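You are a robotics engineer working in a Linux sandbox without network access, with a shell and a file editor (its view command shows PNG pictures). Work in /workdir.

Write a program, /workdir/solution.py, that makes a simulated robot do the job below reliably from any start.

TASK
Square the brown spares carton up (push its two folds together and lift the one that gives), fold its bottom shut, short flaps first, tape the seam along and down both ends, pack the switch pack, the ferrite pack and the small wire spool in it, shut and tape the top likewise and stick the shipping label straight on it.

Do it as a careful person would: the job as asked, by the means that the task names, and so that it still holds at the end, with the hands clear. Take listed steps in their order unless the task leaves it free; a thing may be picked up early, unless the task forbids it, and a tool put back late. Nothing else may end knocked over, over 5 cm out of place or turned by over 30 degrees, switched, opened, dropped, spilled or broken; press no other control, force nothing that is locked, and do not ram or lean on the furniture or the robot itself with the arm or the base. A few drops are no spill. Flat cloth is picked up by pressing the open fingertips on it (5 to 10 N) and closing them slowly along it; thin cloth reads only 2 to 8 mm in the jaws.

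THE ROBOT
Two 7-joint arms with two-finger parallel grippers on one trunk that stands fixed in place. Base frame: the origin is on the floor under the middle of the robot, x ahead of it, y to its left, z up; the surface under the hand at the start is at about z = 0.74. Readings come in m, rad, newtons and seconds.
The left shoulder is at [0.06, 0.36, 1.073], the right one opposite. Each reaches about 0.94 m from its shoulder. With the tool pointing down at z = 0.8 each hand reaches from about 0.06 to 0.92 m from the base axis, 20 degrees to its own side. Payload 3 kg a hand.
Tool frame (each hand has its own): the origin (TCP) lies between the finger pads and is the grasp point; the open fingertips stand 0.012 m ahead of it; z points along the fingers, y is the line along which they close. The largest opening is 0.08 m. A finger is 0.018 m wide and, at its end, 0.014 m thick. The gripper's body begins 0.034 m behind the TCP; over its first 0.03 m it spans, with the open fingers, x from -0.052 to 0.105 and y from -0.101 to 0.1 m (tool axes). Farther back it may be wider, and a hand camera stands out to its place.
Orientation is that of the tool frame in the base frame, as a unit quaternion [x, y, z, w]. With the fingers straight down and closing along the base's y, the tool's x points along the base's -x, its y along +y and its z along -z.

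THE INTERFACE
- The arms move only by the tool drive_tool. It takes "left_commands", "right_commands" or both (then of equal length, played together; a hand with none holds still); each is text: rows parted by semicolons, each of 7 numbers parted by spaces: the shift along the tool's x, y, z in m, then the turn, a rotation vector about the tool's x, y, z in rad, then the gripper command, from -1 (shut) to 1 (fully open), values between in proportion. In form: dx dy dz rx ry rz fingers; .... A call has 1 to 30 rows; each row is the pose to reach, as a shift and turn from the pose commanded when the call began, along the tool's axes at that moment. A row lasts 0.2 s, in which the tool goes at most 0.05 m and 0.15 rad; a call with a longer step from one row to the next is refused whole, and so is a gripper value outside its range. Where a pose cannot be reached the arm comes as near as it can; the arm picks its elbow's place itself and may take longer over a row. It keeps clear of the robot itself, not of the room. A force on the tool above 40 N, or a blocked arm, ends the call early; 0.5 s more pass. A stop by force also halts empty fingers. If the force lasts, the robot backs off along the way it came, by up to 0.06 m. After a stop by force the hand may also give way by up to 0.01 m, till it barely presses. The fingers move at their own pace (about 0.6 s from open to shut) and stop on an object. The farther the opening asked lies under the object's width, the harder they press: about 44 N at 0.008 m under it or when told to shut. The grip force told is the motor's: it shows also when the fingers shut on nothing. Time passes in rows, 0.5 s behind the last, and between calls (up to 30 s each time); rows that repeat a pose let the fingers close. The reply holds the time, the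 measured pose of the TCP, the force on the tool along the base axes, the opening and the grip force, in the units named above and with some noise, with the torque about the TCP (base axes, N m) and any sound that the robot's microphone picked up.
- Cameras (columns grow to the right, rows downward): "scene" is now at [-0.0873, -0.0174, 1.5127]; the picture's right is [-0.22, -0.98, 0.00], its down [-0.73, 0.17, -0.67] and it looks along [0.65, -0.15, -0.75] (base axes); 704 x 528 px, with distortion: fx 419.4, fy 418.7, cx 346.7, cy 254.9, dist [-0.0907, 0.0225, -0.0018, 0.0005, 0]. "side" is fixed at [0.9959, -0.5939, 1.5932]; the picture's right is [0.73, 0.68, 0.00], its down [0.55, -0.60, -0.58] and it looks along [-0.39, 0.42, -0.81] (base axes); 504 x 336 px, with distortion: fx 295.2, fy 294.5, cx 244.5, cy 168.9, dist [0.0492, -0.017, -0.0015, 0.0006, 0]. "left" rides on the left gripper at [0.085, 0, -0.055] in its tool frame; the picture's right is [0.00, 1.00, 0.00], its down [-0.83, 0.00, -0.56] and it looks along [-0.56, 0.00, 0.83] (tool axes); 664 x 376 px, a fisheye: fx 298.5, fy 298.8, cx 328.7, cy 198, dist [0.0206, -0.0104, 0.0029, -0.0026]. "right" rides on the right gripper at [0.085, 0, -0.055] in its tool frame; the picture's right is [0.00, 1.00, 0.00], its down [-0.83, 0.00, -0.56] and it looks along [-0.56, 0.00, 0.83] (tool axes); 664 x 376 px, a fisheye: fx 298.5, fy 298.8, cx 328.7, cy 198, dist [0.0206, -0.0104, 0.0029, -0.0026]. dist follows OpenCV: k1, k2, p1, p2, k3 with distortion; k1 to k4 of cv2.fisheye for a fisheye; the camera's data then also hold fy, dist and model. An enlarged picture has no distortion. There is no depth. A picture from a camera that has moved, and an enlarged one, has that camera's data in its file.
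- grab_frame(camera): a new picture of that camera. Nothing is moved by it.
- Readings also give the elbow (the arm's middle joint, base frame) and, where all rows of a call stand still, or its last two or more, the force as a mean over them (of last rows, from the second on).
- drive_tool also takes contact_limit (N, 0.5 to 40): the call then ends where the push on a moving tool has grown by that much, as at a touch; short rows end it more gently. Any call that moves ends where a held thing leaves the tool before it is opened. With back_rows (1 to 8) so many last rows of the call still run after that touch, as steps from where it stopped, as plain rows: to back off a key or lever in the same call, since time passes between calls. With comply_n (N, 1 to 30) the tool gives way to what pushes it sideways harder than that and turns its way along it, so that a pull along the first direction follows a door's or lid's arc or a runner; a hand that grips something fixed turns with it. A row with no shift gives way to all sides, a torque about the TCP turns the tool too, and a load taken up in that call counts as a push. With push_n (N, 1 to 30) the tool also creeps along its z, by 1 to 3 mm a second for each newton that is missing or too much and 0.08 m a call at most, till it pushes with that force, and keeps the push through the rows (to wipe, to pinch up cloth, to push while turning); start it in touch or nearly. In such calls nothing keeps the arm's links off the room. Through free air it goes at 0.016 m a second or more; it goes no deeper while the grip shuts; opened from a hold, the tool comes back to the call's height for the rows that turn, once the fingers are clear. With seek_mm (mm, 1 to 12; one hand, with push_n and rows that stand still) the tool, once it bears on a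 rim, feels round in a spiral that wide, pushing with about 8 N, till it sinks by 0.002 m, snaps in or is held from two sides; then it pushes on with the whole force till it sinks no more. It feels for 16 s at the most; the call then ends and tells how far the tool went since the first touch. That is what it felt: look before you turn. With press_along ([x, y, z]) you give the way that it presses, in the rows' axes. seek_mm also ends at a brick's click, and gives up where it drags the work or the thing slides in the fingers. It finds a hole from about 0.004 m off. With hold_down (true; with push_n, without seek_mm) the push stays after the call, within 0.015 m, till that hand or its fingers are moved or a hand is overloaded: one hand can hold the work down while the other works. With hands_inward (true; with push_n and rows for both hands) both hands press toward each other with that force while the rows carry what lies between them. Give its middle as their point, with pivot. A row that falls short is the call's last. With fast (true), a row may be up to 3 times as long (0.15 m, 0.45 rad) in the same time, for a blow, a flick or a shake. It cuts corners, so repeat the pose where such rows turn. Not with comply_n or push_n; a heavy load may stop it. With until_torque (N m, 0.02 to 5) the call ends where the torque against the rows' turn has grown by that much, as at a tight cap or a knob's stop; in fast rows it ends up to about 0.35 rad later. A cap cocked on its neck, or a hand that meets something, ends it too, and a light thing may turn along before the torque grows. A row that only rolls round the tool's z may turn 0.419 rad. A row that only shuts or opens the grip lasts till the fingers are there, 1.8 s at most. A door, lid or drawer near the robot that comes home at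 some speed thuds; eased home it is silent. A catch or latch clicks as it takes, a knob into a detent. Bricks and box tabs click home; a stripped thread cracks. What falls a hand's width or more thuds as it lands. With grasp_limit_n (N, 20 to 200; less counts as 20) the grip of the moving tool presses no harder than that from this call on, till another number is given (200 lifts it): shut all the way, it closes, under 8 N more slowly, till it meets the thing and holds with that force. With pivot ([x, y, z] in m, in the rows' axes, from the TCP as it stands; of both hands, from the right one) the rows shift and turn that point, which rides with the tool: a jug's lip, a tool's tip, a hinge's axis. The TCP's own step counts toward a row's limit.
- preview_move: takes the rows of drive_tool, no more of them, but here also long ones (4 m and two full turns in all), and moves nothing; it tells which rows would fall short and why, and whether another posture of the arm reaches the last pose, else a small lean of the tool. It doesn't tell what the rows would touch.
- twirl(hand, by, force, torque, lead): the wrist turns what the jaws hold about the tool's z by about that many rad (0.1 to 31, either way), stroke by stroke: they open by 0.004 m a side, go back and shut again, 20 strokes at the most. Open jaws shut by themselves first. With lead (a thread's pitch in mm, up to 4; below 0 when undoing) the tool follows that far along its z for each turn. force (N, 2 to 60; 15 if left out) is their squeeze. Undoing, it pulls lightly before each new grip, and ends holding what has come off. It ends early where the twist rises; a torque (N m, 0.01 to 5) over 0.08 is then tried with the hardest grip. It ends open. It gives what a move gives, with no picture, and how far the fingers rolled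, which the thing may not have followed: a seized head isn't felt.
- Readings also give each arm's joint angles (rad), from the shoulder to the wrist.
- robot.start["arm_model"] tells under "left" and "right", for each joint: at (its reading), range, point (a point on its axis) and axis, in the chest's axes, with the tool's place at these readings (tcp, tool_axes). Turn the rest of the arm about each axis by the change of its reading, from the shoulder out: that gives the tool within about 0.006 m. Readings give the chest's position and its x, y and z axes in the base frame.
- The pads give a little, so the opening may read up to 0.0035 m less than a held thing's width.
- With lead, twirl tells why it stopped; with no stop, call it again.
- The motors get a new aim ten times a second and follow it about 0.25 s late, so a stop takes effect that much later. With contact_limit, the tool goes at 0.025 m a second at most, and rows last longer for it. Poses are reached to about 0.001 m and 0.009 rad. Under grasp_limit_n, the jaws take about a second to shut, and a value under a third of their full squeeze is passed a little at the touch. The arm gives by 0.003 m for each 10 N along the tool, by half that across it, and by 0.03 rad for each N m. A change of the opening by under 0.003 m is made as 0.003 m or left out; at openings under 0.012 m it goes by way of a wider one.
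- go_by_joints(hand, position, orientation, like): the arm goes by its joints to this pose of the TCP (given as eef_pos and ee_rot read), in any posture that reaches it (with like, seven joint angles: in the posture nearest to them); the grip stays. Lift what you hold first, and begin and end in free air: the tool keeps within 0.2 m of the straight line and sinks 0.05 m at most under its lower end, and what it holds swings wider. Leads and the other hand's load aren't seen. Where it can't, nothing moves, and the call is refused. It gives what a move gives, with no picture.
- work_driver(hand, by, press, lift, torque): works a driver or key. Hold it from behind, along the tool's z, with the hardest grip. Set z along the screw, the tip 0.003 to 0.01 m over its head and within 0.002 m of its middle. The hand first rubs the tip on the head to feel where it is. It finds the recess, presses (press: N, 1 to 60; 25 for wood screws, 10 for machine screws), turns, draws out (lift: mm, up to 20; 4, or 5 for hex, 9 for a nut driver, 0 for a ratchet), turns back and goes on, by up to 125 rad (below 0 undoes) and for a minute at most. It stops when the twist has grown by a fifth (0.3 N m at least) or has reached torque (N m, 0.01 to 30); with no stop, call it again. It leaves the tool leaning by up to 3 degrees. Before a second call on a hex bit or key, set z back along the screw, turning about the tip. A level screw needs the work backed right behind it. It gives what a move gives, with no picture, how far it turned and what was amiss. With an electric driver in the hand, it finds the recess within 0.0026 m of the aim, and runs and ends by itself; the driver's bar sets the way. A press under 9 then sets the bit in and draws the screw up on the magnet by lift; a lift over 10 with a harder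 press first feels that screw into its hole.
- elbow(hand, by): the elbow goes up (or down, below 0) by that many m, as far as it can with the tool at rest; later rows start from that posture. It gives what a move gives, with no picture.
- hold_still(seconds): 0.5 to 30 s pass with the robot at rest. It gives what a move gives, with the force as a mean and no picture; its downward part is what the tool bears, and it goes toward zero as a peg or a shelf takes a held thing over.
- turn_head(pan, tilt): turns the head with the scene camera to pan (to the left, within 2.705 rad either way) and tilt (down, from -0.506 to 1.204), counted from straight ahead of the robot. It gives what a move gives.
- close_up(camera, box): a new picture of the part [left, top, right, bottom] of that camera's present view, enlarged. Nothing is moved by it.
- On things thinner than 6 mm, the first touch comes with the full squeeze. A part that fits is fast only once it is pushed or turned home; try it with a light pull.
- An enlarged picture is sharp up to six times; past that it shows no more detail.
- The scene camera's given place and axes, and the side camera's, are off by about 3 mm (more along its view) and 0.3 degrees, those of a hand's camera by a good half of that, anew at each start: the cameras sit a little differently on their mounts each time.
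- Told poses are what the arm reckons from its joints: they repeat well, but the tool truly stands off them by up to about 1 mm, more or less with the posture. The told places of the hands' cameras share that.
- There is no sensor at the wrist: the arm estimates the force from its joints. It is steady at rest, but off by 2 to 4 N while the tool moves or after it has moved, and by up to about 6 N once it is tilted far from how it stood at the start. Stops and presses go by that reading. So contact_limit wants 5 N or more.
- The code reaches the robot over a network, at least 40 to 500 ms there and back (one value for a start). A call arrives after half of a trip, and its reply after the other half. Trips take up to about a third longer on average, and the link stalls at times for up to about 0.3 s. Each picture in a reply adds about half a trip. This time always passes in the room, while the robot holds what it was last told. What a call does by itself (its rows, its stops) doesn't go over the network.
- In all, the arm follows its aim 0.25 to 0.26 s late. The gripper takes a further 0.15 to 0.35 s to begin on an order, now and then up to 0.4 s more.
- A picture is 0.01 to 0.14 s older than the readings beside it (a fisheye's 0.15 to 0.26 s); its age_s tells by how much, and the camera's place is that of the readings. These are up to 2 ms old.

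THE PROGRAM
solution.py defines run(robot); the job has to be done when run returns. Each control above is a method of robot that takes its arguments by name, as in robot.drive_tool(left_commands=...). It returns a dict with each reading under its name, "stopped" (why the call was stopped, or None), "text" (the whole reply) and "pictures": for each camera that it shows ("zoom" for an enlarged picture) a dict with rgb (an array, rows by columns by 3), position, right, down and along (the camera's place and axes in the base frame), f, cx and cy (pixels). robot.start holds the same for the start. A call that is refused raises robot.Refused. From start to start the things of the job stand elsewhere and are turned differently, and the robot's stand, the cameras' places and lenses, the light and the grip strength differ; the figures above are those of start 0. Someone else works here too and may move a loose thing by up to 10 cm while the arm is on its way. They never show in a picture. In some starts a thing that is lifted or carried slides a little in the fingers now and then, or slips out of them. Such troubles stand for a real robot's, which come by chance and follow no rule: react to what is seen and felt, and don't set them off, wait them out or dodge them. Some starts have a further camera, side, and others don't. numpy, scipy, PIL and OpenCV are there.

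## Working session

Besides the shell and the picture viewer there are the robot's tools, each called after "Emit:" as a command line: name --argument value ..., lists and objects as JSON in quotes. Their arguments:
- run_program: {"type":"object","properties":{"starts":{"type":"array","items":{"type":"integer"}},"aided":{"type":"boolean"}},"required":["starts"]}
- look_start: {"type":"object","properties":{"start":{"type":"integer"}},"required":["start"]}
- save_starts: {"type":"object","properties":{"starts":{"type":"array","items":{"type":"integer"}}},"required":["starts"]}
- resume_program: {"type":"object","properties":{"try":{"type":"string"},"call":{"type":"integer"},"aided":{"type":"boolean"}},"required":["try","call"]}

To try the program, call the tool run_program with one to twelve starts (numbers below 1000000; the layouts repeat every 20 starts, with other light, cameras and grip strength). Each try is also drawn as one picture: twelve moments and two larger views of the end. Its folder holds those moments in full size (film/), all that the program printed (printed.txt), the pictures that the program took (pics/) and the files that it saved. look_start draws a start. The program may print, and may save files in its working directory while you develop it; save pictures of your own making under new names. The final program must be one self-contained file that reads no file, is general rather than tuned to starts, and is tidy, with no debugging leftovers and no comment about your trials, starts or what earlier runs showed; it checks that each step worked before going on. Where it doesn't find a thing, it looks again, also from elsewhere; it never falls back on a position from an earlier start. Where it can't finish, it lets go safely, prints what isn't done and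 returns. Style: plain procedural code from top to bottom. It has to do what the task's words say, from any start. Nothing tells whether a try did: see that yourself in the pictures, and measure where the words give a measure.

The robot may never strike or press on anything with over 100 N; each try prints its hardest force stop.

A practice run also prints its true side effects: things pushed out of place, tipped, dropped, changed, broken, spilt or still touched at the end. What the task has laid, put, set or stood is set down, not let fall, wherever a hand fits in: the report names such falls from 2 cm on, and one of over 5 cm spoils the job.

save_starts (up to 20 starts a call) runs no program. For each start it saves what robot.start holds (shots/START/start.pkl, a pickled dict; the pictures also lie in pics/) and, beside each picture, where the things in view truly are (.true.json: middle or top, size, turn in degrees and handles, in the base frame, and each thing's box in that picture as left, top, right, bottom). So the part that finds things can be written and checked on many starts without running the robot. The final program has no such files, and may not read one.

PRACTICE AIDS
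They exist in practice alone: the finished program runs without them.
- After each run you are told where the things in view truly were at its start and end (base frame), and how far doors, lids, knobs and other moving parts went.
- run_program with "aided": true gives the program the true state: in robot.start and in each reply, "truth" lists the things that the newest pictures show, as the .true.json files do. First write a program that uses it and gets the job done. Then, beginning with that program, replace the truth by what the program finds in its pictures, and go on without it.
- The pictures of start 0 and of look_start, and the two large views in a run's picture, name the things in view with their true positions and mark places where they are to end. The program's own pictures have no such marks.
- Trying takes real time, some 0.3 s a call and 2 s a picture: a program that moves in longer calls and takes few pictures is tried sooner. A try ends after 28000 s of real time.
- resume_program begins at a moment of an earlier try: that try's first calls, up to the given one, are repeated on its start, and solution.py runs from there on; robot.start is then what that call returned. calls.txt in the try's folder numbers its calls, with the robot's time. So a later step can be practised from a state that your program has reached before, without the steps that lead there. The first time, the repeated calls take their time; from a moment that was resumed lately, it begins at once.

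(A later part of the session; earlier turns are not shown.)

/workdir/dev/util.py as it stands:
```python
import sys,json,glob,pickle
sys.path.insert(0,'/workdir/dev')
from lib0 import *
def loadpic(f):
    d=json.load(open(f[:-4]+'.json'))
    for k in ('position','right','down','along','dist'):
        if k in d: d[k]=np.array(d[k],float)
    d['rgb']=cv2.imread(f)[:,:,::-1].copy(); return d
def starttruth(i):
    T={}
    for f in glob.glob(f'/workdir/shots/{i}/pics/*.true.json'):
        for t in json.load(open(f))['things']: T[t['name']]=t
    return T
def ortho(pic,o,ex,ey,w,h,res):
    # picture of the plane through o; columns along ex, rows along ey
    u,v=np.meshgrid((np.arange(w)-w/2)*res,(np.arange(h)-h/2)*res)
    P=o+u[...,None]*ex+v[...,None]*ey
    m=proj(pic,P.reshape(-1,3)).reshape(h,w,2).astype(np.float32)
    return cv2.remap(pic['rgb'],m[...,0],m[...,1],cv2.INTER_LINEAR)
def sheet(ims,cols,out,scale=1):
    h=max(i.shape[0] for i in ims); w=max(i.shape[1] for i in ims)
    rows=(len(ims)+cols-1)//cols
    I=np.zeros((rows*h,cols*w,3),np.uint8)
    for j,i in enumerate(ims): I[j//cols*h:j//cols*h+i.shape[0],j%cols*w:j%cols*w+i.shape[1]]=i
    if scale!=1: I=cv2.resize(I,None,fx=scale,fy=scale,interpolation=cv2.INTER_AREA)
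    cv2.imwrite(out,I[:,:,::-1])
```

```bash
cd /workdir; ls runs/097_start218/pics | grep png | tr '\n' ' '; echo; cat runs/097_start218/printed.txt; sed -n 85,120p runs/097_start218/calls.txt | tr '\n' ';'; ls runs/097_start218/film; cat dev/sheet.py; cat mk2.sh; cat dev/r1.py; cat dev/dbg.py
```

```text
000_left.png 000_right.png 000_scene.png 000_side.png 001_scene.png 002_scene.png 004_left.png 006_right.png 007_scene.png 021_left.png 022_right.png 023_scene.png 025_left.png 026_right.png 027_scene.png 039_left.png 040_right.png 041_scene.png 062_left.png 063_right.png 065_scene.png 081_left.png 082_right.png 083_scene.png 090_left.png 091_right.png 092_scene.png 106_left.png 107_right.png 108_scene.png 131_right.png 132_scene.png 136_right.png 138_right.png 145_right.png 180_left.png 181_right.png 182_scene.png 187_scene.png 189_scene.png 192_scene.png 193_right.png 199_scene.png 200_right.png 215_left.png 216_right.png 217_scene.png 222_scene.png 224_scene.png 227_scene.png 228_right.png 233_scene.png 234_right.png 249_left.png 250_right.png 251_scene.png 256_scene.png 258_scene.png 261_scene.png 262_right.png 267_scene.png 268_right.png 
Trouble: the tape does not come off the gun.
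Trouble: a move ended early (stopped in row 5 (right hand): the held thing left the tool; the commanded pose is now the measured one).
Trouble: the tape gun was not found.
Trouble: the tape gun was not found.
Trouble: the tape gun was not found.
Not done: shutting and taping the bottom; turning the carton over; packing the switch pack; packing the ferrite pack; packing the small wire spool; shutting and taping the top; sticking the label on.
85 181.6 s grab_frame;86 181.8 s grab_frame;87 184.9 s drive_tool;88 188.2 s go_by_joints;89 194.1 s go_by_joints;90 198.0 s drive_tool;91 199.9 s drive_tool;92 201.6 s drive_tool;93 203.4 s drive_tool;94 210.1 s drive_tool;95 212.4 s drive_tool;96 213.9 s drive_tool;97 216.6 s drive_tool;98 223.3 s drive_tool;99 225.6 s drive_tool;100 228.6 s drive_tool;101 232.5 s drive_tool;102 234.8 s drive_tool;103 236.5 s drive_tool;104 238.6 s drive_tool;105 238.8 s grab_frame;106 239.1 s grab_frame;107 242.1 s drive_tool;108 245.4 s go_by_joints;109 248.5 s drive_tool;110 248.6 s grab_frame;111 250.6 s drive_tool;112 250.7 s grab_frame;113 252.6 s drive_tool;114 254.9 s drive_tool;115 256.8 s drive_tool;116 258.5 s drive_tool;117 264.6 s drive_tool;118 264.8 s grab_frame;119 267.1 s drive_tool;120 268.4 s drive_tool;00_0s.png
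01_20s.png
02_62s.png
03_100s.png
04_150s.png
05_210s.png
06_315s.png
07_369s.png
08_427s.png
09_483s.png
10_522s.png
11_575s.png
from util import *
# usage: sheet.py glob cols scale
fs=[]
for g in sys.argv[3:]: fs+=sorted(glob.glob(g))
ims=[]
for f in fs:
    i=cv2.imread(f)[:,:,::-1].copy(); cv2.putText(i,os.path.basename(f)[:-4],(5,22),0,0.8,(255,255,0),2); ims.append(i)
sheet(ims,int(sys.argv[1]),'/workdir/pics/a.png',float(sys.argv[2]))
#!/bin/bash
# mk2.sh exp.py ["python tail"]
cd /workdir; cat dev/p1_motion.py dev/p2_vision.py dev/p3_job.py dev/aided.py dev/dbg.py dev/$1 > solution.py
echo "$2" >> solution.py
python3 -c "import ast;ast.parse(open('solution.py').read())"


def logged(f):
    def g(*a):
        print('== %s %s #%d t=%.0f'%(f.__name__,a[0] if a and isinstance(a[0],str) else '',D['n'],state['reply']['clock'])); return f(*a)
    g.__name__=f.__name__; return g
for _n in 'make_room push_folds stand_up square_up spread_long_flaps crease_short_flaps fold_long_flaps lay_tape put_gun_back recover_gun turn_gun_over carry_gun_home let_go lay_label draw_clear'.split(): globals()[_n]=logged(globals()[_n])
FIRST,LAST=0,99
def before(): pass
def run(robot):
    begin(robot)
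    try:
        before()
        for i,(what,f,*a) in list(enumerate(STEPS))[FIRST:LAST]:
            print('STEP',i,what,'#%d'%D['n'])
            if not attempt(f,*a): _print('GAVE UP at',i,what); break
        attempt(let_go); note('end')
    except Exception as e:
        import traceback; print(traceback.format_exc()[-900:]); _print('CRASH',repr(e)[:200]); note('fail')


# ---- dev only: logging and resuming
import pickle, time
np.set_printoptions(precision=4, suppress=True, linewidth=170)
_print=print
def print(*a,**k):
    if D.get('dry'): return _print(*a,**k)
    with open('log.txt','a') as f: _print(*a,**k,file=f)
RESUME=None; D={'n':0,'log':{},'T':{}}
_call=call
def form_name(f):
    if f is LYING: return ('lying',0)
    if f is STANDING: return ('standing',0)
    return [(n,i) for n in FORMS for i,g in enumerate(FORMS[n]) if g is f][0]
def keep():
    D['log'][D['n']]=pickle.dumps(({k:v for k,v in state.items() if k not in('robot','reply','pictures')},room,box,{n:form_name(f) for n,f in lies.items()}))
    if not D.get('dry'): pickle.dump((D['n'],D['log'][D['n']]),open('states2.pkl','ab'))
def call(name,**k):
    keep()
    r=_call(name,**k); D['n']+=1; keep()
    if name!='grab_frame': D['T']={}
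    D['T'].update({t['name']:t for t in r.get('truth',[])})
    extra=[l[:250] for l in r['text'].split('\n') if l and not l.startswith(('clock','left_','right_','chest','head pan','stops so far')) and 'as much as was asked' not in l and 'joints allow' not in l]
    if extra and name not in('grab_frame','close_up'): print('   >>#%d'%D['n'],extra)
    if not D.get('dry'): open('joints.txt','a').write(repr((D['n'],name,state['reply']['clock'],state['reply']['left_joint angles'],state['reply']['right_joint angles']))+'\n')
    return r
_plan=plan
def plan(goals,alone=False):
    r=_plan(goals,alone)
    if not alone:
        import inspect; who=inspect.stack()[2].function; e=inspect.stack()[1].function=='easiest'
        if not e: D.setdefault('costs',[]).append((who,r[0],sum(v is not None for v in r[1].values())))
        if r[0]>0.3 or e: print('  plan%s %s %.2f'%('?'*e,who,r[0]),'' if e else {h[0]:None if q is None else q.round(2) for h,q in r[1].items() if h in goals})
    return r
def note(tag,look=True,zoom=False):
    r=state['reply']; s=''
    if tag=='roll free': D['free']=force('right'); return
    if tag.startswith('TROUBLE'):
        import traceback; print('  '+' < '.join('%s:%d'%(f.name,f.lineno) for f in traceback.extract_tb(__import__('sys').exc_info()[2])[::-1] if f.name not in('check','play','go','move','attempt','g'))); _print(tag[:110],'#%d'%D['n'])
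    if not look and not tag.startswith(('smoothed',)): return print('  #%d'%D['n'],tag)
    if look and not D.get('dry'):
        g=call('grab_frame',camera='scene'); T={t['name']:t for t in g.get('truth',[])}; c=T.get('brown spares carton')
        s=str(c and (c['centre'],c['yaw'],c['tilt']))+' '+' '.join('%s=%.0f'%(''.join(w[0] for w in n[20:].replace(' flap','').split()),t['now']) for n,t in sorted(T.items()) if 'now' in t and 'carton' in n)
        if 'gun' in tag: g=T.get('red tape gun'); s='GUN %s'%(g and (g['centre'],g['yaw'],g['tilt'],g['handles']),)
        if zoom: shot('side' if 'side' in D['cams'] else 'scene',on_box(0.05,0,box['rim']),60)
    f=lambda h:'%s %s w%.4f'%(np.array(r[h+'_eef_pos']),np.array(r[h+'_ft_force']),r[h+'_width'])
    print('#%d %s t=%.0f L'%(D['n'],tag,r['clock']),f('left'),'R',f('right'),s)
def shot(cam,P,half):
    pic=call('grab_frame',camera=cam)['pictures'][cam]; u,v=proj(pic,P)[0]; H,W=pic['rgb'].shape[:2]
    return call('close_up',camera=cam,box=[int(max(0,u-half)),int(max(0,v-half)),int(min(W,u+half)),int(min(H,v+half))])
def begin(robot):
    global RESUME
    if isinstance(RESUME,list):
        def off(c):
            for l in open('/workdir/runs/%s/joints.txt'%c[0]):
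                n,_,t,a,b=eval(l)
                if n==c[1]: return abs(t-robot.start['clock'])*0.01+abs(np.array(a+b)-np.r_[robot.start['left_joint angles'],robot.start['right_joint angles']]).sum()
            return 99
        RESUME=min(RESUME,key=off); print('RESUME',RESUME)
    state.update(robot=robot,reply=robot.start,heard='',held={},shunned=[],limits=np.array(LIMITS)); state['again']=False
    state['aim']={h:pose_of(h) for h in HANDS}; state['grip']={h:1 for h in HANDS}; D['cams']=list(robot.start['pictures']) if 'pictures' in robot.start else []
    if RESUME:
        import os
        d='/workdir/runs/%s/'%RESUME[0]; D['n']=RESUME[1]; st={}
        if os.path.exists(d+'states2.pkl'):
            f=open(d+'states2.pkl','rb')
            try:
                while 1: n,v=pickle.load(f); st[n]=v
            except EOFError: pass
        else: st=pickle.load(open(d+'states.pkl','rb'))
        for n in sorted(st):
            if n<RESUME[1]: pickle.dump((n,st[n]),open('states2.pkl','ab'))
        a,b,c,*l=pickle.loads(st[RESUME[1]]); state.update(a); room.update(b); box.update(c); state['held']={h:(v+(0.022,))[:3] for h,v in state['held'].items()}
        for n,(k,i) in (l[0] if l else {}).items(): lies[n]=LYING if k=='lying' else STANDING if k=='standing' else FORMS[k][i]
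        for n in ('tape gun','gun home'):
            if len(room.get(n,()))==3: room[n]=vec(*(room[n][:2]+(rot(Z,room[n][2])@ROLL)[:2]),room[n][2],0)
        if not l:
            room['start']=vec(*room['start'][:2],TABLE); box['goods']={}; lies.update({n:FORMS[n][0] for n in FORMS if n in room}); lies['carton']=LYING
LIMITS=[[-2.86234, 2.86234], [-1.72788, 1.72788], [-2.86234, 2.86234], [0.10472, 3.03687], [-2.86234, 2.86234], [-0.57596, 3.12414], [-3.64774, 2.07694]]

def true_values(form):
    T=D['T']; C='brown spares carton'; n=form_name(form)[0]
    try:
        if form is LYING: c=T[C]; return vec(*c['centre'][:2],c['yaw']+90,T[C+' left wall']['now'])
        if form is STANDING:
            w=T.get(C+' left wall') or T[C+' right wall']; sh=w['now']; c=T[C]; e='bottom' if box['rim']>0.1 else 'top'
            yaw=bearing(box['axes'][:,0]); yaw+=wrap(c['yaw']-yaw,180); s,k=sincos(sh if e=='bottom' else 180-sh)
            o=vec(*c['centre'])+rot(Z,yaw)@vec(0.075*k,0.075*s+SKIN,0)
            return vec(*o[:2],yaw,sh if e=='bottom' else 180-sh,*[T.get('%s %s %s flap'%(C,w,e),{}).get('now',np.nan) for w in (('left','right') if e=='bottom' else ('right','left'))+('back','front')])
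        t=T['red '+n if 'gun' in n else 'shipping label' if 'label' in n else n]
        if 'gun' in n:
            v=vec(0,0,t['yaw'],0); o,a=gun_frame(v,*form['lie']); return vec(*(vec(*t['centre'])-o)[:2],t['yaw'],0)
        return vec(*t['centre'][:2],t['yaw']+90*('label' in n))
    except KeyError: return None
def trace(pictures,fits):
    values,match,form=fits[-1]; n,i=form_name(form); t=true_values(form); s=''
    if t is not None:
        e=values-t; e[:2]*=1000; e[2]=0 if 'spool' in n else wrap(e[2],180); s='ERR '+' '.join('%.1f'%v for v in e)
    rest=' '.join('%s%d:%.2f'%(form_name(f)[0][0],form_name(f)[1],q) for _,q,f in fits[-2:-4:-1])
    print('  see#%d %s/%d %s q%.2f'%(D['n'],n,i,''.join(p['name'][0] for p in pictures),match),'(%.3f %.3f)'%tuple(values[:2]),' '.join('%.0f'%v for v in values[2:]),s,'['+rest+']' if rest else '')
    D.setdefault('looks',[]).append(dict(n=D['n'],name=n,form=i,cams=[p['name'] for p in pictures],pos=[p['position'] for p in pictures],values=values,match=match,truth=t,rim=box.get('rim'),T=D['T'],box=dict(box)))
    pickle.dump(D['looks'],open('looks.pkl','wb'))
```

```bash
cd /workdir; sed -n 1330,1610p solution.py
```

```text
    put_gun_back()
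    move('left', up(aim('left'), 0.02))
    check(tape_is_whole(), 'the tape has a gap')


# ---------------------------------------------------------------- turning it over and packing

def turn_over():
    """Rolls the carton upright between the fingertips of both hands, with a new hold half way."""
    def at(hand, angle, height, lift, gap):
        out = SIDE[hand] * Y
        axes = lean(out, 78.001 + 24 * angle / 180)
        edge = np.sign(-axes[:, 0] @ out) * 0.0088
        point = vec(-0.04, 0, height - TALL / 2) + out * (HALF_WIDTH + SKIN + gap) - axes @ vec(edge, 0, 0.012)
        point += edge * unit(axes[:, 0] - out * (axes[:, 0] @ out))
        s, c = sincos(angle)
        middle = (abs(s) * (HALF_LENGTH + SKIN) + abs(c) * TALL / 2 + lift) * Z
        swung = rot(Z, np.interp(angle, [0, 90], [-state['swivel'], bearing(room['station']['axes'][:, 0] @ box['axes'])]))
        return placed((swung @ (rot(Y, angle) @ point + middle), swung @ rot(Y, angle) @ axes))

    def parts(swivel):
        state['swivel'] = swivel  # to spare the left wrist, the closing hands turn the carton so far; the roll turns it back
        return (together(at, (0, high, 0.1, 0.05), (0, high, 0, 0.04)),
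                together(at, *[(angle, high, 0.015, squeeze) for angle in range(0, 91, 10)]),
                together(at, *[(angle, low, 0.015, squeeze) for angle in range(90, 181, 10)]),
                together(at, (180, low, 0, 0.01), (180, low, 0.03, 0.04), (180, low, 0.15, 0.06)))

    if box['rim'] == HIGH_RIM:
        if state['again']:
            see_standing()
        high, low, squeeze = 0.15, 0.088, -0.003
        swivel, = easiest(lambda swivel: joined(*parts(swivel)), [(0,), (3,), (6,), (9,), (12,)])
        coming, first, second, leaving = parts(swivel)
        bring(joined(coming, first, second, leaving), {'left': 1, 'right': 1})
        go(together(at, (0, high, 0, 0.04), (0, high, 0, 0.012 + 0.0015 * swivel)), step=0.03)
        go(together(at, (0, high, 0, squeeze)), step=0.005)
        go(first, step=0.025)
        go(together(at, (90, high, -0.001, squeeze)), step=0.006)
        go(together(at, (90, high, 0, 0.008), (90, low, 0, 0.008)), step=0.012)
        go(together(at, (90, low, 0, squeeze)), step=0.005)
        go(second, step=0.025)
        go(together(at, (180, low, -0.001, squeeze)), step=0.006)
        box.update(axes=room['station']['axes'], rim=LOW_RIM, top=TALL, shear=180 - box['shear'], flaps=[0] * 4)
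        go(leaving, step=0.02, slack=0.1)
    see_standing()
    spread_long_flaps()


GOODS = ('switch pack', 'ferrite pack', 'small wire spool')


def grasp_of(name, turn, leaning):
    """The pose that takes a thing from above, tipped sideways if that lifts the hand's body over the label feeder."""
    x, y, own = room[name]
    point, points = vec(x, y, TABLE + lies[name]['size'][2] + (0.002 if 'pack' in name else -0.002)), obstacles()
    poses = [(point, lean(rot(Z, own + turn) @ X, leaning) @ rot(X, tip)) for tip in (0, 12, -12)]
    return min(poses, key=lambda pose: crowding(pose, points))


def way_out(pose):
    """The least shift over the table after which the feeder and the carton leave the hand room in that pose."""
    points = obstacles()
    for length, direction in itertools.product(np.arange(0, 0.2, 0.01), range(0, 360, 30)):
        by = length * rot(Z, direction) @ X
        if not crowding(shifted(pose, by), points) and (pose[0] + by)[0] >= min(pose[0][0], room['start'][0] - 0.11):
            break
    return by


def slot_for(name):
    """A pack goes to the emptier end of the carton, the spool onto a pack that lies flat."""
    packs = [(not flat, along) for other, (along, flat) in box['goods'].items() if 'pack' in other]
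    if 'pack' not in name:
        return min(packs, key=lambda pack: pack[0])[1]
    return -0.051 if packs and packs[0][1] > 0 else 0.052


def find_goods(name):
    x, y, _ = room['start']
    if 'shipping label' not in room:
        find('shipping label', [(FORMS['shipping label'][0], vec(x + 0.1, y + 0.33, 0))], 0.2, range(-45, 46, 15))
    if state['again']:
        find(name, [(form, vec(x, y + 0.18, 0)) for form in FORMS[name]], 0.34, range(0, 180, 15))
    else:
        find(name, [(form, vec(x, y + 0.26, 0)) for form in FORMS[name][:2]], 0.22, range(0, 180, 15))


def pack(name):
    """Takes a thing from the table and sets it down in the carton, unless it has fallen in already."""
    def inside(leaning):
        return placed((vec(along, 0, height + leaning / 3000), lean(-np.sign(along) * X, leaning)))

    def way(turn, leaning):
        grasp, above = grasp_of(name, turn, leaning), up(inside(leaning), 0.21 - height)
        turning = (up(grasp, 0.18)[0], found[turn, leaning][1]), above
        return [up(grasp, 0.12), grasp, up(grasp, 0.16), mix(*turning, 0.5), above, inside(leaning)]

    def cost(hand, turn, leaning):
        return (plan({hand: way(turn, leaning)}, alone=True)[0] + 0.3 * (hand == 'right') + leaning / 50
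                + 30 * np.linalg.norm(way_out(found[turn, leaning])))

    if state['again']:
        see_standing()
        if see_inside(name) is not None:
            box['goods'][name] = see_inside(name), False
            print('The %s lies in the carton, but may have fallen in instead of being set down.' % name)
            return
    find_goods(name)
    along, height = slot_for(name), 0.068 if 'pack' in name else 0.073
    turns = range(0, 360, 60 if lies[name] is FORMS['small wire spool'][0] else 180)
    found = {choice: grasp_of(name, *choice) for choice in itertools.product(turns, (0, 15) if along > 0 else (0,))}
    hand, turn, leaning = min(((hand, *choice) for hand in HANDS for choice in found), key=lambda option: cost(*option))
    clear_away(OTHER[hand])
    opening = (lies[name]['size'][1] + 0.016) / 0.04 - 1
    bring({hand: way(turn, leaning)}, {hand: opening})
    see_near(name, hand)
    if np.linalg.norm((room[name] - room['shipping label'])[:2]) < 0.15:
        glimpse('shipping label', hand, 0.016)
    by = way_out(grasp_of(name, turn, leaning))
    if np.linalg.norm(by) > 0.005:
        draw_clear(name, hand, lies[name]['size'][2], by + 0.015 * unit(by))
        bring({hand: way(turn, leaning)}, {hand: opening})
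    hover(name, hand, lambda: grasp_of(name, turn, leaning))
    poses, size = way(turn, leaning), lies[name]['size']
    check(np.linalg.norm(way_out(poses[1])) < 0.015, 'the hand has no room at the %s' % name)
    move(hand, up(poses[1], 0.025), step=0.02)
    come_to(hand, poses[1])
    take_hold(hand, name, size[1] - 0.006, size[1] + 0.003, 20)
    move(hand, up(poses[1], 0.02), step=0.01)
    move(hand, *poses[2:5])
    move(hand, up(poses[5], 0.05), step=0.03)
    move(hand, poses[5], contact_limit=12)
    check(pose_of(hand)[0][2] < poses[5][0][2] + 0.022, 'the %s does not go down into the carton' % name)
    release(hand, opening)
    move(hand, poses[4])
    see_standing()
    check(see_inside(name) is not None, 'the %s does not show in the carton' % name)
    box['goods'][name] = along, size[2] < 0.04


# ---------------------------------------------------------------- labelling

LABEL_LANE = 0.037  # from the seam to the middle of the left flap


def label_pinch(origin, axes, along, height, pitch):
    """The pose with the fingertips at that place of a label's own axes, pointing along it and down by pitch."""
    hand_axes = axes @ rot(Y, pitch - 90) @ lean(Y, state['label lean'])
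    return origin + axes @ vec(along, 0, height) - 0.012 * hand_axes[:, 2], hand_axes


def on_feeder(*values):
    x, y, turn = room['shipping label']
    return label_pinch(vec(x, y, TABLE + 0.075), rot(Z, turn), *values)


def on_carton(*values):
    return label_pinch(on_box(0, LABEL_LANE, LOW_RIM + SKIN), box['axes'], *values)


def lay_label():
    """Peels the label off the feeder by its free end, lays it on from its far end, and holds it down to free the fingers."""
    def way(leaning):
        state['label lean'] = leaning
        return {'left': [on_feeder(-0.06, 0.12, 50), on_feeder(-0.06, 0.009, 38), on_feeder(-0.033, 0.009, 38),
                         on_feeder(-0.024, 0.04, 45), on_feeder(-0.024, 0.14, 55), on_carton(0.002, 0.11, 60),
                         on_carton(-0.028, 0.024, 55), on_carton(-0.076, 0.08, 55)],
                'right': [back(holding, 0.16)] * 6 + [holding] * 2}

    axes = rot(Z, 30) @ lean(-Y, 31) @ rot(X, 3)
    holding = placed((vec(0.03, LABEL_LANE - 0.012, LOW_RIM + SKIN) - axes @ vec(0.008, 0.047, 0.012), axes))
    leaning, = easiest(way, [(0,), (20,), (-20,)])
    bring(way(leaning), {'left': 0, 'right': 1})
    waiting = glimpse('shipping label', 'left')
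    check(waiting or state['again'], 'the label does not show on the feeder')
    if waiting:
        poses = way(leaning)['left']
        move('left', up(poses[1], 0.04), poses[1], step=0.03)
        move('left', poses[2], step=0.01)
        set_grips({'left': -1}, grasp_limit_n=20)
        move('left', poses[3], up(poses[3], 0.03), step=0.008)
    poses = way(leaning)['left']
    move('left', *poses[4:6], grip=-1, step=0.03)
    move('left', on_carton(0.002, 0.08, 60), step=0.015)
    move('left', on_carton(0.002, 0.072, 60), on_carton(-0.012, 0.055, 60), on_carton(-0.024, 0.036, 58), poses[6], step=0.005)
    move('right', up(holding, 0.012), step=0.02)
    move('right', up(holding, 0.001), step=0.004)
    bear_down('right', 7)
    set_grips({'left': -0.5})
    move('left', on_carton(-0.066, 0.03, 55), step=0.005)
    move('left', poses[7], step=0.02)
    move('right', up(holding, 0.012), back(holding, 0.1), step=0.02)


def see_stuck_label():
    """Looks down on the shut carton; gives the label's place and turn if it lies on top."""
    see_standing(doubt=(3, 2, 2, 2, 2))
    guess = np.r_[on_box(0, LABEL_LANE, 0)[:2], bearing(box['axes'][:, 0])]
    values, match, _ = look_for([(FORMS['stuck label'][0], guess)], vec(0.02, 0.02, 10), HANDS, 0.06, range(-30, 31, 10), 0.7)
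    return values if match > 0.5 else None


def stick_label():
    """Lays the label on the top and presses it down all over, from its middle outward."""
    def dabs(hand, height):
        middle, across = vec(*label[:2], height), rot(Z, label[2]) @ Y
        return [up((middle + off * across, lean(SIDE[hand] * across)), lift)
                for off in (0.026, 0.009, -0.009, -0.026) for lift in (0.008, 0.008, 0.004, 0.0015, 0, 0, 0, 0.008, 0.008)]

    label = see_stuck_label() if state['again'] else None
    if label is None:
        lay_label()
        label = see_stuck_label()
        check(label is not None, 'the label does not show on the carton')
    height = TABLE + LOW_RIM + SKIN + 0.012
    hand = min(HANDS, key=lambda hand: plan({hand: dabs(hand, height)[::9]}, alone=True)[0])
    first = dabs(hand, height)[0]
    clear_away(OTHER[hand])
    bring({hand: [up(first, 0.03), first]}, {hand: -1})
    move(hand, up(first, -0.005), step=0.008)
    play({hand: [aim(hand)] * 10}, push_n=6)
    height = aim(hand)[0][2] - 0.0015
    for opening in (-1, -0.125, 0.75):
        move(hand, dabs(hand, height)[0], grip=opening, step=0.008)
        play({hand: dabs(hand, height)})
    label = see_stuck_label()
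    check(label is not None and abs(wrap(label[2] - bearing(box['axes'][:, 0]), 180)) < 8, 'the label is not straight')


# ---------------------------------------------------------------- the job

def let_go():
    """Lays down what the hands still hold, frees them and takes them out of the way."""
    call('hold_still', seconds=1)
    state['aim'] = {hand: pose_of(hand) for hand in HANDS}
    for hand in ('right', 'left'):
        name, source, width = state['held'].get(hand, (None, None, 0))
        if name and reading(hand, 'width') > 0.75 * width:
            if name == 'tape gun':
                put_gun_back()
                continue
            move(hand, aloft(aim(hand)), aloft(source), up(source, 0.03), step=0.03, slack=0.1)
            move(hand, source, contact_limit=8)
        release(hand, min(1, (reading(hand, 'width') + 0.016) / 0.04 - 1))
        move(hand, up(back(aim(hand), 0.05), 0.01), step=0.015, slack=0.1)
    box['top'] = max(box['top'], (box['rim'] + FLAP) * (box['top'] > 0.05))
    clear_away(*HANDS)


def attempt(step, *arguments):
    """Runs a step, and after a trouble frees the hands and runs it anew; tells whether it has worked."""
    for number in range(5):
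        state['again'] = number > 0
        try:
            if state['again']:
                let_go()
            step(*arguments)
            return True
        except Exception as trouble:
            print('Trouble: %s.' % trouble)
    return False


STEPS = [('finding the carton and the tape gun', survey), ('squaring the carton up', set_up),
         ('shutting and taping the bottom', shut), ('turning the carton over', turn_over),
         *[('packing the ' + name, pack, name) for name in GOODS],
         ('shutting and taping the top', shut), ('sticking the label on', stick_label)]


def run(robot):
    state.update(robot=robot, reply=robot.start, heard='', held={}, shunned=[], grip=dict.fromkeys(HANDS, 1))
    state.update(aim={hand: pose_of(hand) for hand in HANDS}, limits=np.array(robot.start['arm_model']['left']['range']))
    for number, (_, *step) in enumerate(STEPS):
        if not attempt(*step):
            print('Not done: %s.' % '; '.join(what for what, *_ in STEPS[number:]))
            break
    attempt(let_go)
```

```bash
cd /workdir/dev; R=/workdir/runs/097_start218/pics; python3 sheet.py 3 0.8 $R/131_right.png $R/132_scene.png $R/136_right.png $R/138_right.png $R/145_right.png $R/180_left.png $R/181_right.png $R/193_right.png $R/200_right.png
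```

```text
(no output)
```

View /workdir/pics/a.png

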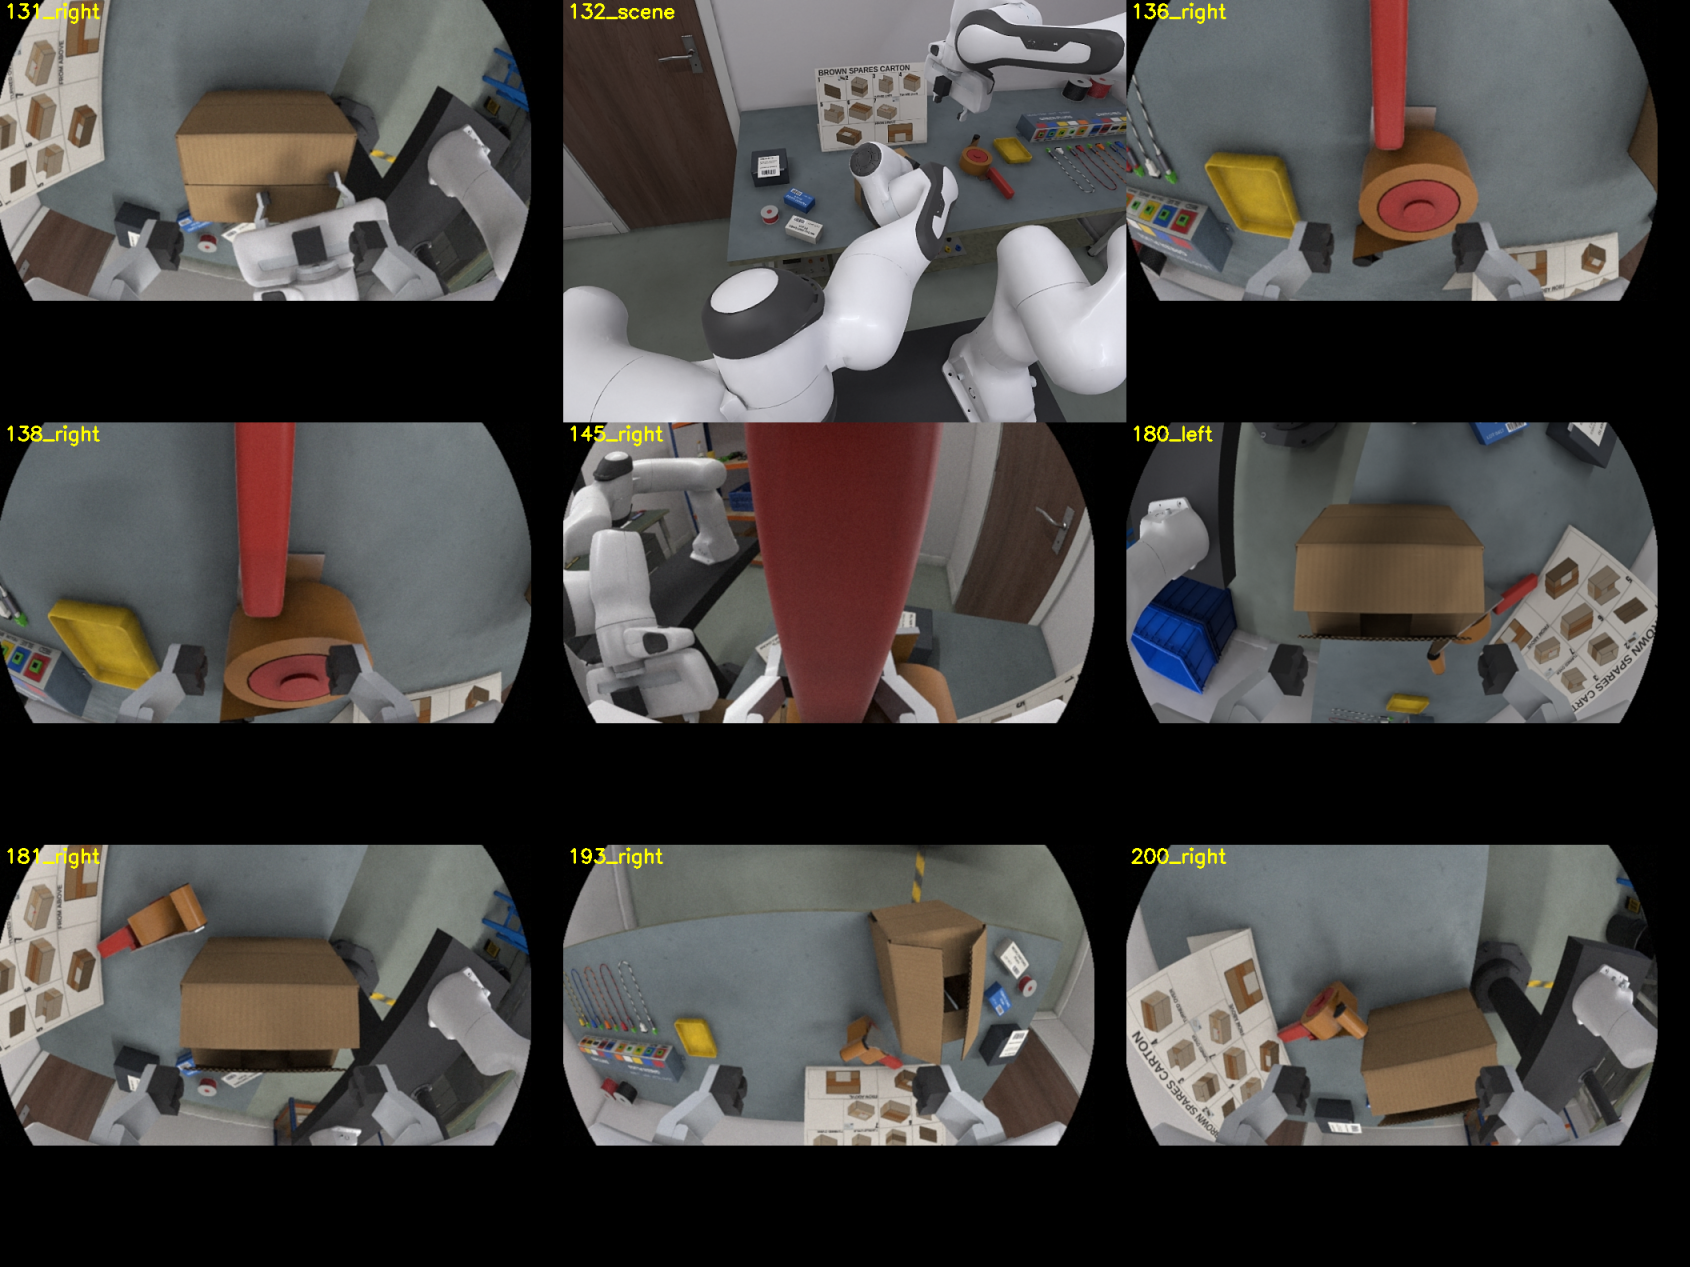

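```bash
cd /workdir; grep -n "note(\|trace(" dev/p3_job.py dev/p2_vision.py | cut -c1-170; cat dev/aided.py | head -30; ./mk2.sh r1.py "LAST=3"; sed -n 119,146p runs/097_start218/calls.txt | tr '\n' ';'
```

```text
dev/p3_job.py:70:    note('drawn')
dev/p3_job.py:170:    note('lifted')
dev/p3_job.py:173:    note('hanging')
dev/p3_job.py:178:    note('standing')
dev/p3_job.py:202:    note('pinched')
dev/p3_job.py:204:    note('bent')
dev/p3_job.py:298:        note('short flaps held')
dev/p3_job.py:302:    note('left flap')
dev/p3_job.py:308:    note('right flap')
dev/p3_job.py:313:    note('taken over')
dev/p3_job.py:380:    note('handle %.1f %.4f grip %.0f' % (-np.degrees(np.arcsin(-state['gun grasp'][1][0, 2])), state['gun grasp'][0][2], reading('right', 'grip_force'))
dev/p3_job.py:454:    note('gun hangs')
dev/p3_job.py:456:    note('gun swung')
dev/p3_job.py:458:    note('gun laid')
dev/p3_job.py:505:    note('roll free', False)
dev/p3_job.py:513:            note('roll %.3f %.4f %.1f %s' % (height, gap, end * (force('right') - D['free']) @ box['axes'][:, 0], state['heard']), False)
dev/p3_job.py:539:    note('gun upright')
dev/p3_job.py:544:    note('pressed %.4f %s' % (roller_place()[1], force('right')), False)
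dev/p3_job.py:550:    note('along %.4f' % roller_place()[1])
dev/p3_job.py:556:        note('cut %d %s' % (tilt, state['heard']), False)
dev/p3_job.py:560:    note('taped')
dev/p3_job.py:612:        note('swivel %d' % swivel)
dev/p3_job.py:617:        note('squeezed')
dev/p3_job.py:620:        note('on end')
dev/p3_job.py:711:    note('gripped')
dev/p3_job.py:716:    note('inside')
dev/p3_job.py:765:        note('label pinched')
dev/p3_job.py:769:    note('label over carton', zoom=True)
dev/p3_job.py:775:    note('label held', zoom=True)
dev/p3_job.py:778:    note('label freed', zoom=True)
dev/p3_job.py:848:            note('TROUBLE %s' % trouble)
dev/p2_vision.py:244:    trace(pictures, fits)
dev/p2_vision.py:336:    note('tape %s' % ' / '.join(' '.join('%.0f' % (100 * v) for v in row) for row in tints), False)
dev/p2_vision.py:351:    note('inside %s %d' % (name, shown.sum()), False)


# ---- dev only
def proj(pic,P):
    P=np.atleast_2d(P)-pic['position']
    c=np.stack([P@pic['right'],P@pic['down'],P@pic['along']],-1)
    fx=pic['f']; fy=pic.get('fy',fx); d=pic.get('dist')
    if pic.get('model')=='fisheye':
        r=np.hypot(c[...,0],c[...,1])+1e-12; t=np.arctan2(r,c[...,2])
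        td=t*(1+d[0]*t**2+d[1]*t**4+d[2]*t**6+d[3]*t**8)
        x,y=c[...,0]/r*td,c[...,1]/r*td
    else:
        x,y=c[...,0]/c[...,2],c[...,1]/c[...,2]
        if d is not None:
            r2=x*x+y*y; k=1+d[0]*r2+d[1]*r2**2+d[4]*r2**3
            x,y=x*k+2*d[2]*x*y+d[3]*(r2+2*x*x), y*k+d[2]*(r2+2*y*y)+2*d[3]*x*y
    return np.stack([pic['cx']+fx*x,pic['cy']+fy*y],-1)
119 267.1 s drive_tool;120 268.4 s drive_tool;121 270.9 s drive_tool;122 272.4 s drive_tool;123 273.7 s drive_tool;124 275.0 s drive_tool;125 276.3 s drive_tool;126 277.6 s drive_tool;127 278.9 s drive_tool;128 280.2 s drive_tool;129 281.7 s drive_tool;130 283.0 s drive_tool;131 284.3 s drive_tool;132 286.0 s drive_tool;133 287.2 s drive_tool;134 288.5 s drive_tool;135 290.2 s hold_still;136 292.4 s drive_tool;137 294.5 s drive_tool;138 295.9 s drive_tool;139 297.6 s hold_still;140 299.1 s drive_tool;141 301.0 s drive_tool;142 302.1 s drive_tool;143 304.0 s drive_tool;144 308.1 s drive_tool;145 310.9 s go_by_joints;146 312.8 s drive_tool;
```

Emit:
run_program --starts '[218]' --aided true

```text
start 218: the program ran to its end; ended at 397 s after 194 calls; force stops 0; side effects: none; picture: runs/098_start218/film.png
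truly, at the start (base frame, m): brown spares carton middle [0.586, -0.245, 0.742], turned -105.0 degrees; switch pack middle [0.503, 0.005, 0.757], turned 58.0 degrees; brown spares carton inside top [0.548, -0.234, 0.818], turned -105.0 degrees; ferrite pack middle [0.626, 0.011, 0.756], turned 49.0 degrees; small wire spool middle [0.578, 0.107, 0.756], turned 95.0 degrees; shipping label middle [0.742, 0.1, 0.815], turned -90.0 degrees; brown spares carton back wall middle [0.548, -0.389, 0.751], turned to 178.0 degrees (shut 90.0, open 0.0); brown spares carton back bottom flap middle [0.467, -0.368, 0.751], turned to 0.0 degrees (shut 90.0, open 0.0); brown spares carton left wall middle [0.595, -0.211, 0.748], turned to 2.0 degrees (shut 90.0, open 0.0); brown spares carton back top flap middle [0.629, -0.411, 0.751], turned to 0.0 degrees (shut 90.0, open 0.0); brown spares carton front bottom flap middle [0.505, -0.223, 0.742], turned to 0.0 degrees (shut 90.0, open 0.0); brown spares carton front top flap middle [0.667, -0.266, 0.742], turned to 0.0 degrees (shut 90.0, open 0.0); label feeder middle [0.775, 0.1, 0.777], turned -90.0 degrees; brown spares carton left bottom flap middle [0.518, -0.19, 0.748], turned to 0.0 degrees (shut 90.0, open 0.0); brown spares carton left top flap middle [0.672, -0.231, 0.748], turned to 0.0 degrees (shut 90.0, open 0.0)
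truly, at the end (base frame, m): brown spares carton middle [0.564, -0.345, 0.861], turned 19.0 degrees; switch pack middle [0.503, 0.005, 0.757], turned 58.0 degrees; brown spares carton inside top [0.54, -0.273, 0.901], turned 19.0 degrees; ferrite pack middle [0.626, 0.011, 0.756], turned 49.0 degrees; small wire spool middle [0.578, 0.107, 0.756], turned 95.0 degrees; shipping label middle [0.742, 0.1, 0.815], turned -90.0 degrees; brown spares carton left bottom flap middle [0.473, -0.297, 0.903], turned to 90.0 degrees (shut 90.0, open 0.0); brown spares carton front bottom flap middle [0.552, -0.309, 0.907], turned to 90.2 degrees (shut 90.0, open 0.0); brown spares carton left wall middle [0.436, -0.307, 0.861], turned to 87.9 degrees (shut 90.0, open 0.0)
truly, parts that move: brown spares carton back wall turns from 90 (shut) to 0 (open) degrees: 178 at the start, 45 to 178 on the way, 92.1 at the end; brown spares carton back bottom flap turns from 90 (shut) to 0 (open) degrees: 0 at the start, -103.5 to 90.3 on the way, 90.3 at the end; brown spares carton left wall turns from 90 (shut) to 0 (open) degrees: 2 at the start, 2 to 135 on the way, 87.9 at the end; brown spares carton back top flap turns from 90 (shut) to 0 (open) degrees: 0 at the start, -1 to 3.5 on the way, 1.9 at the end; brown spares carton front bottom flap turns from 90 (shut) to 0 (open) degrees: 0 at the start, -103.8 to 90.3 on the way, 90.2 at the end; brown spares carton front top flap turns from 90 (shut) to 0 (open) degrees: 0 at the start, -2.3 to 2.6 on the way, 0.7 at the end; brown spares carton left bottom flap turns from 90 (shut) to 0 (open) degrees: 0 at the start, 0 to 90 on the way, 90 at the end; brown spares carton left top flap turns from 90 (shut) to 0 (open) degrees: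 0 at the start, -2.1 to 0 on the way, -1.3 at the end
```

```bash
cd /workdir; grep -n "lay_tape" runs/098_start218/log.txt; sed -n '/== lay_tape/,$p' runs/098_start218/log.txt | cut -c1-330 | head -70; grep -n "see#" runs/098_start218/log.txt | head -20 | cut -c1-200
```

```text
41:== lay_tape  #118 t=248
== lay_tape  #118 t=248
  see#122 tape gun/0 r q0.94 (0.711 -0.635) 5 0 ERR 2.2 0.4 -0.1 0.0 [t1:0.45 t3:0.28]
  see#124 tape gun/0 r q0.91 (0.712 -0.635) 5 0 ERR 2.5 0.6 -0.1 0.0 [t1:0.39 t2:0.21]
  #130 handle 5.2 -0.0081 grip 45
#132 gun upright t=277 L [ 0.4984 -0.2877  0.9215] [-3.3 -0.9 19.3] w0.0800 R [ 0.7094 -0.2144  1.1202] [ 0.9 -1.3 -5.2] w0.0221 GUN ([0.727, -0.217, 1.089], -160.0, 90, [[0.715, -0.221, 1.183]])
  #135 roll -0.043 -0.0010 3.2 
  #136 roll -0.043 -0.0025 4.5 
   >>#137 ['heard: rip']
  #137 roll -0.043 -0.0040 6.1 heard: rip
   >>#138 ['heard: rip']
  #138 roll -0.028 -0.0040 6.1 heard: rip
   >>#139 ['heard: rip']
  #139 roll -0.010 -0.0040 5.0 heard: rip
   >>#141 ['heard: rip']
  #141 pressed 0.0105 [ 2.2 -1.2  5.2]
   >>#142 ['heard: rip, rip']
   >>#146 ['heard: rip, rip, rip, rip, rip']
   >>#147 ['heard: rip']
#148 along 0.0041 t=314 L [ 0.4847 -0.2261  0.9219] [-0.3  0.  18.5] w0.0800 R [ 0.3896 -0.3131  1.0794] [ 4.   0.8 10.6] w0.0226 ([0.562, -0.346, 0.861], 18.0, 90) bb=90 bt=3 bw=92 fb=90 lb=90 lt=-1 lw=88 rb=90 rw=88
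   >>#149 ['heard: rip']
  #151 roll -0.010 -0.0010 1.8 
  #152 roll -0.010 -0.0025 3.4 
  #153 roll -0.010 -0.0040 4.2 
   >>#154 ['heard: rip']
  #154 roll -0.010 -0.0055 7.0 heard: rip
   >>#156 ['heard: rip']
  #156 roll -0.026 -0.0055 6.3 heard: rip
  #158 roll -0.032 -0.0055 7.0 
  #159 roll -0.036 -0.0070 8.6 
   >>#160 ['heard: rip']
  #160 roll -0.039 -0.0085 9.3 heard: rip
   >>#161 ['heard: rip']
  #161 cut 46 heard: rip
   >>#162 ['heard: rip']
  #162 cut 42 heard: ripheard: rip
   >>#163 ['heard: snap']
  #163 cut 38 heard: ripheard: ripheard: snap
#165 taped t=340 L [ 0.4848 -0.2262  0.9219] [-0.1 -0.1 19. ] w0.0800 R [ 0.3263 -0.3328  1.027 ] [ 0.  -0.7 -3.7] w0.0221 ([0.564, -0.345, 0.861], 19.0, 90) bb=90 bt=3 bw=92 fb=90 lb=90 lt=-1 lw=88 rb=90 rw=88
  #166 handle 4.7 -0.0081 grip 45
== put_gun_back  #166 t=340
  see#174 tape gun/0 r q0.93 (0.711 -0.634) 5 0 ERR 1.8 1.0 0.5 0.0 [t1:0.48 t3:0.43]
  see#180 standing/0 r q0.89 (0.543 -0.271) 18 87 90 90 90 90 ERR 1.8 0.7 -1.0 -1.2 0.0 -0.0 0.0 0.2 
  see#184 standing/0 r q0.92 (0.542 -0.273) 18 88 90 90 90 90 ERR 0.4 -1.7 -0.6 0.5 0.0 -0.0 -0.0 0.2 
  #184 tape 30 35 35 29 28 24 21 18 12 13 18 66 63 57 / 49 28 31 32 28 27 23 20 20 14 13 67 58 62
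== let_go  #184 t=378
#194 end t=397 L [0.3999 0.5997 1.1502] [1.  0.9 0.9] w0.0800 R [ 0.3999 -0.6004  1.1503] [-0.2  0.9 -0.6] w0.0800 ([0.564, -0.345, 0.861], 19.0, 90) fb=90 lb=90 lw=88
2:  see#1 lying/0 s q0.92 (0.586 -0.247) -15 2 ERR 0.3 -2.5 -0.4 0.5 [l0:0.39]
3:  see#2 tape gun/0 s q0.84 (0.701 -0.636) 5 0  [t0:0.84]
5:  see#6 lying/0 lrs q0.80 (0.586 -0.247) -15 3 ERR -0.1 -2.4 -0.2 0.9 
8:  see#19 lying/0 lrs q0.79 (0.592 -0.229) -15 2 ERR 0.7 -1.5 0.1 0.4 
10:  see#23 lying/0 lrs q0.95 (0.593 -0.227) -15 2 ERR 1.7 -0.3 0.0 0.4 
11:  see#34 lying/0 lrs q0.93 (0.592 -0.220) -15 35 ERR -0.6 -2.5 -0.3 1.0 [l0:0.93]
18:  see#55 standing/0 lrs q0.89 (0.536 -0.272) 17 37 1 -1 -3 -1 ERR -0.7 0.7 -0.1 0.8 0.7 -0.8 1.4 -1.2 
28:  see#71 standing/0 lrs q0.84 (0.536 -0.273) 17 89 0 0 -20 -19 ERR -0.5 -1.2 0.2 0.3 0.5 0.3 -0.6 1.0 
31:  see#81 standing/0 lrs q0.79 (0.538 -0.275) 18 86 -1 -0 -53 -53 ERR -0.4 -0.7 -0.1 0.6 -0.6 -0.1 -0.6 -0.1 
33:  see#95 standing/0 lrs q0.84 (0.543 -0.277) 18 87 48 50 -54 -52 ERR 0.1 -1.8 -0.5 0.2 2.5 4.8 -1.3 1.0 
40:  see#118 standing/0 rs q0.59 (0.540 -0.275) 17 88 88 88 88 88 ERR -1.2 -1.5 -1.0 -0.0 -1.7 -1.7 -1.9 -1.9 [s0:0.59 s0:0.59]
42:  see#122 tape gun/0 r q0.94 (0.711 -0.635) 5 0 ERR 2.2 0.4 -0.1 0.0 [t1:0.45 t3:0.28]
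43:  see#124 tape gun/0 r q0.91 (0.712 -0.635) 5 0 ERR 2.5 0.6 -0.1 0.0 [t1:0.39 t2:0.21]
81:  see#174 tape gun/0 r q0.93 (0.711 -0.634) 5 0 ERR 1.8 1.0 0.5 0.0 [t1:0.48 t3:0.43]
82:  see#180 standing/0 r q0.89 (0.543 -0.271) 18 87 90 90 90 90 ERR 1.8 0.7 -1.0 -1.2 0.0 -0.0 0.0 0.2 
83:  see#184 standing/0 r q0.92 (0.542 -0.273) 18 88 90 90 90 90 ERR 0.4 -1.7 -0.6 0.5 0.0 -0.0 -0.0 0.2 
```

```bash
cd /workdir/dev; cat vutil.py | head -60; cat t55.py | head -40; ls ../runs/098_start218/pics | grep png | tr '\n' ' '
```

```text
import sys,json,time,pickle,glob,numpy as np,cv2
from util import loadpic,starttruth,sheet,proj
exec(open('/workdir/dev/p1_motion.py').read()+open('/workdir/dev/p2_vision.py').read())
np.set_printoptions(precision=4,suppress=True,linewidth=170)
def lp(f):
    p=loadpic(f); p['name']=f[:-4].split('_')[-1]; p['log']=np.log(cv2.GaussianBlur(p['rgb'].astype(np.float32),(0,0),0.7)+8); return p
def draw(p,form,values,crop=True,size=300):
    im=p['rgb'].copy(); _,P,n=outline(form,form['shape'](values),p['position']); m=proj(p,P); k=1
    if crop:
        H,W=im.shape[:2]; lo=np.clip(m.min(0)-15,0,[W-20,H-20]).astype(int); hi=np.clip(m.max(0)+15,lo+20,[W,H]).astype(int); k=size/(hi-lo).max(); im=cv2.resize(im[lo[1]:hi[1],lo[0]:hi[0]],None,fx=k,fy=k,interpolation=cv2.INTER_CUBIC); m=(m-lo+0.5)*k-0.5
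    for u,v in m: cv2.circle(im,(int(round(u)),int(round(v))),1,(0,255,0),-1)
    return im
from t51 import *
tint_at=ns['tint_at']; RED=ns['RED']; WHITE=ns['WHITE']; Y=ns['Y']
C0=vec(0.085,0,-0.055); M0=np.array([[0,1,0],[-0.8290,0,-0.5592],[-0.5592,0,0.8290]])
def frame(p):
    A=np.array([p['right'],p['down'],p['along']]).T@M0; return p['position']-A@C0,A
def cases():
    out=[]
    for d in sorted(glob.glob('/workdir/runs/08[578]_*')):
        run=os.path.basename(d); L=open(d+'/log.txt').read().split('\n')
        for i,l in enumerate(L):
            m=re.match(r'  #(\d+) handle (\S+) (\S+)',l)
            if not m: continue
            g=[x for x in L[i+1:i+4] if 'gun upright' in x and 'GUN (' in x]
            if not g: continue
            c,yaw,tilt,h=eval(g[0].split('GUN ')[1]); p=pic(picfor(run,int(m.group(1)),0)); pt,A=frame(p)
            c,h=(vec(*c)-pt)@A,(vec(*h[0])-pt)@A
            out.append((run[1:3]+run[9:]+'#'+m.group(1),p,c,h,float(m.group(2)),float(m.group(3))))
    return out
if __name__=='__main__':
    np.set_printoptions(precision=2,linewidth=200)
    p=pic(picfor('089_start150',293,0)); pt,A=frame(p); steps=np.arange(0,0.05,0.0001)[:,None]
    middles=np.array([(x,0,-0.022) for x in np.arange(0.01,0.07,0.002)])
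    for c in (293,520):
        p=pic(picfor('089_start150',c,0)); pt,A=frame(p)
        for way in (Y,-Y):
            T=tint_at(p,RED,(middles[:,None]+steps*way)@A.T+pt); print(c,np.cumprod(T>0.2,1).sum(1)[:24])
            if c==293 and way[1]>0:
                for r in (2,6,10,14,18,22): n=np.cumprod(T[r]>0.2).sum(); print('    ',r,T[r,0].round(2),T[r,max(0,n-40):n+15:3])
    for name,p,c,h,t,d in cases():
        k=(h[2]-c[2])/(h[0]-c[0]); true=c[2]+k*(-0.1755-c[0]); est=d+np.tan(np.radians(t))*0.1755
        print('%s:%.0f'%(name,(est-true)*1000),end=' ')
000_left.png 000_right.png 000_scene.png 000_side.png 001_scene.png 002_scene.png 005_left.png 006_right.png 007_scene.png 017_scene.png 021_left.png 022_right.png 023_scene.png 025_left.png 026_right.png 027_scene.png 039_left.png 040_right.png 041_scene.png 054_scene.png 058_scene.png 063_scene.png 065_left.png 067_right.png 068_scene.png 077_scene.png 079_scene.png 085_left.png 086_right.png 087_scene.png 097_left.png 098_right.png 099_scene.png 114_left.png 115_right.png 116_scene.png 123_scene.png 127_scene.png 133_scene.png 138_scene.png 140_right.png 141_scene.png 145_right.png 147_right.png 154_right.png 157_scene.png 175_scene.png 193_scene.png 194_right.png 202_right.png 209_right.png 214_right.png 224_scene.png 
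```

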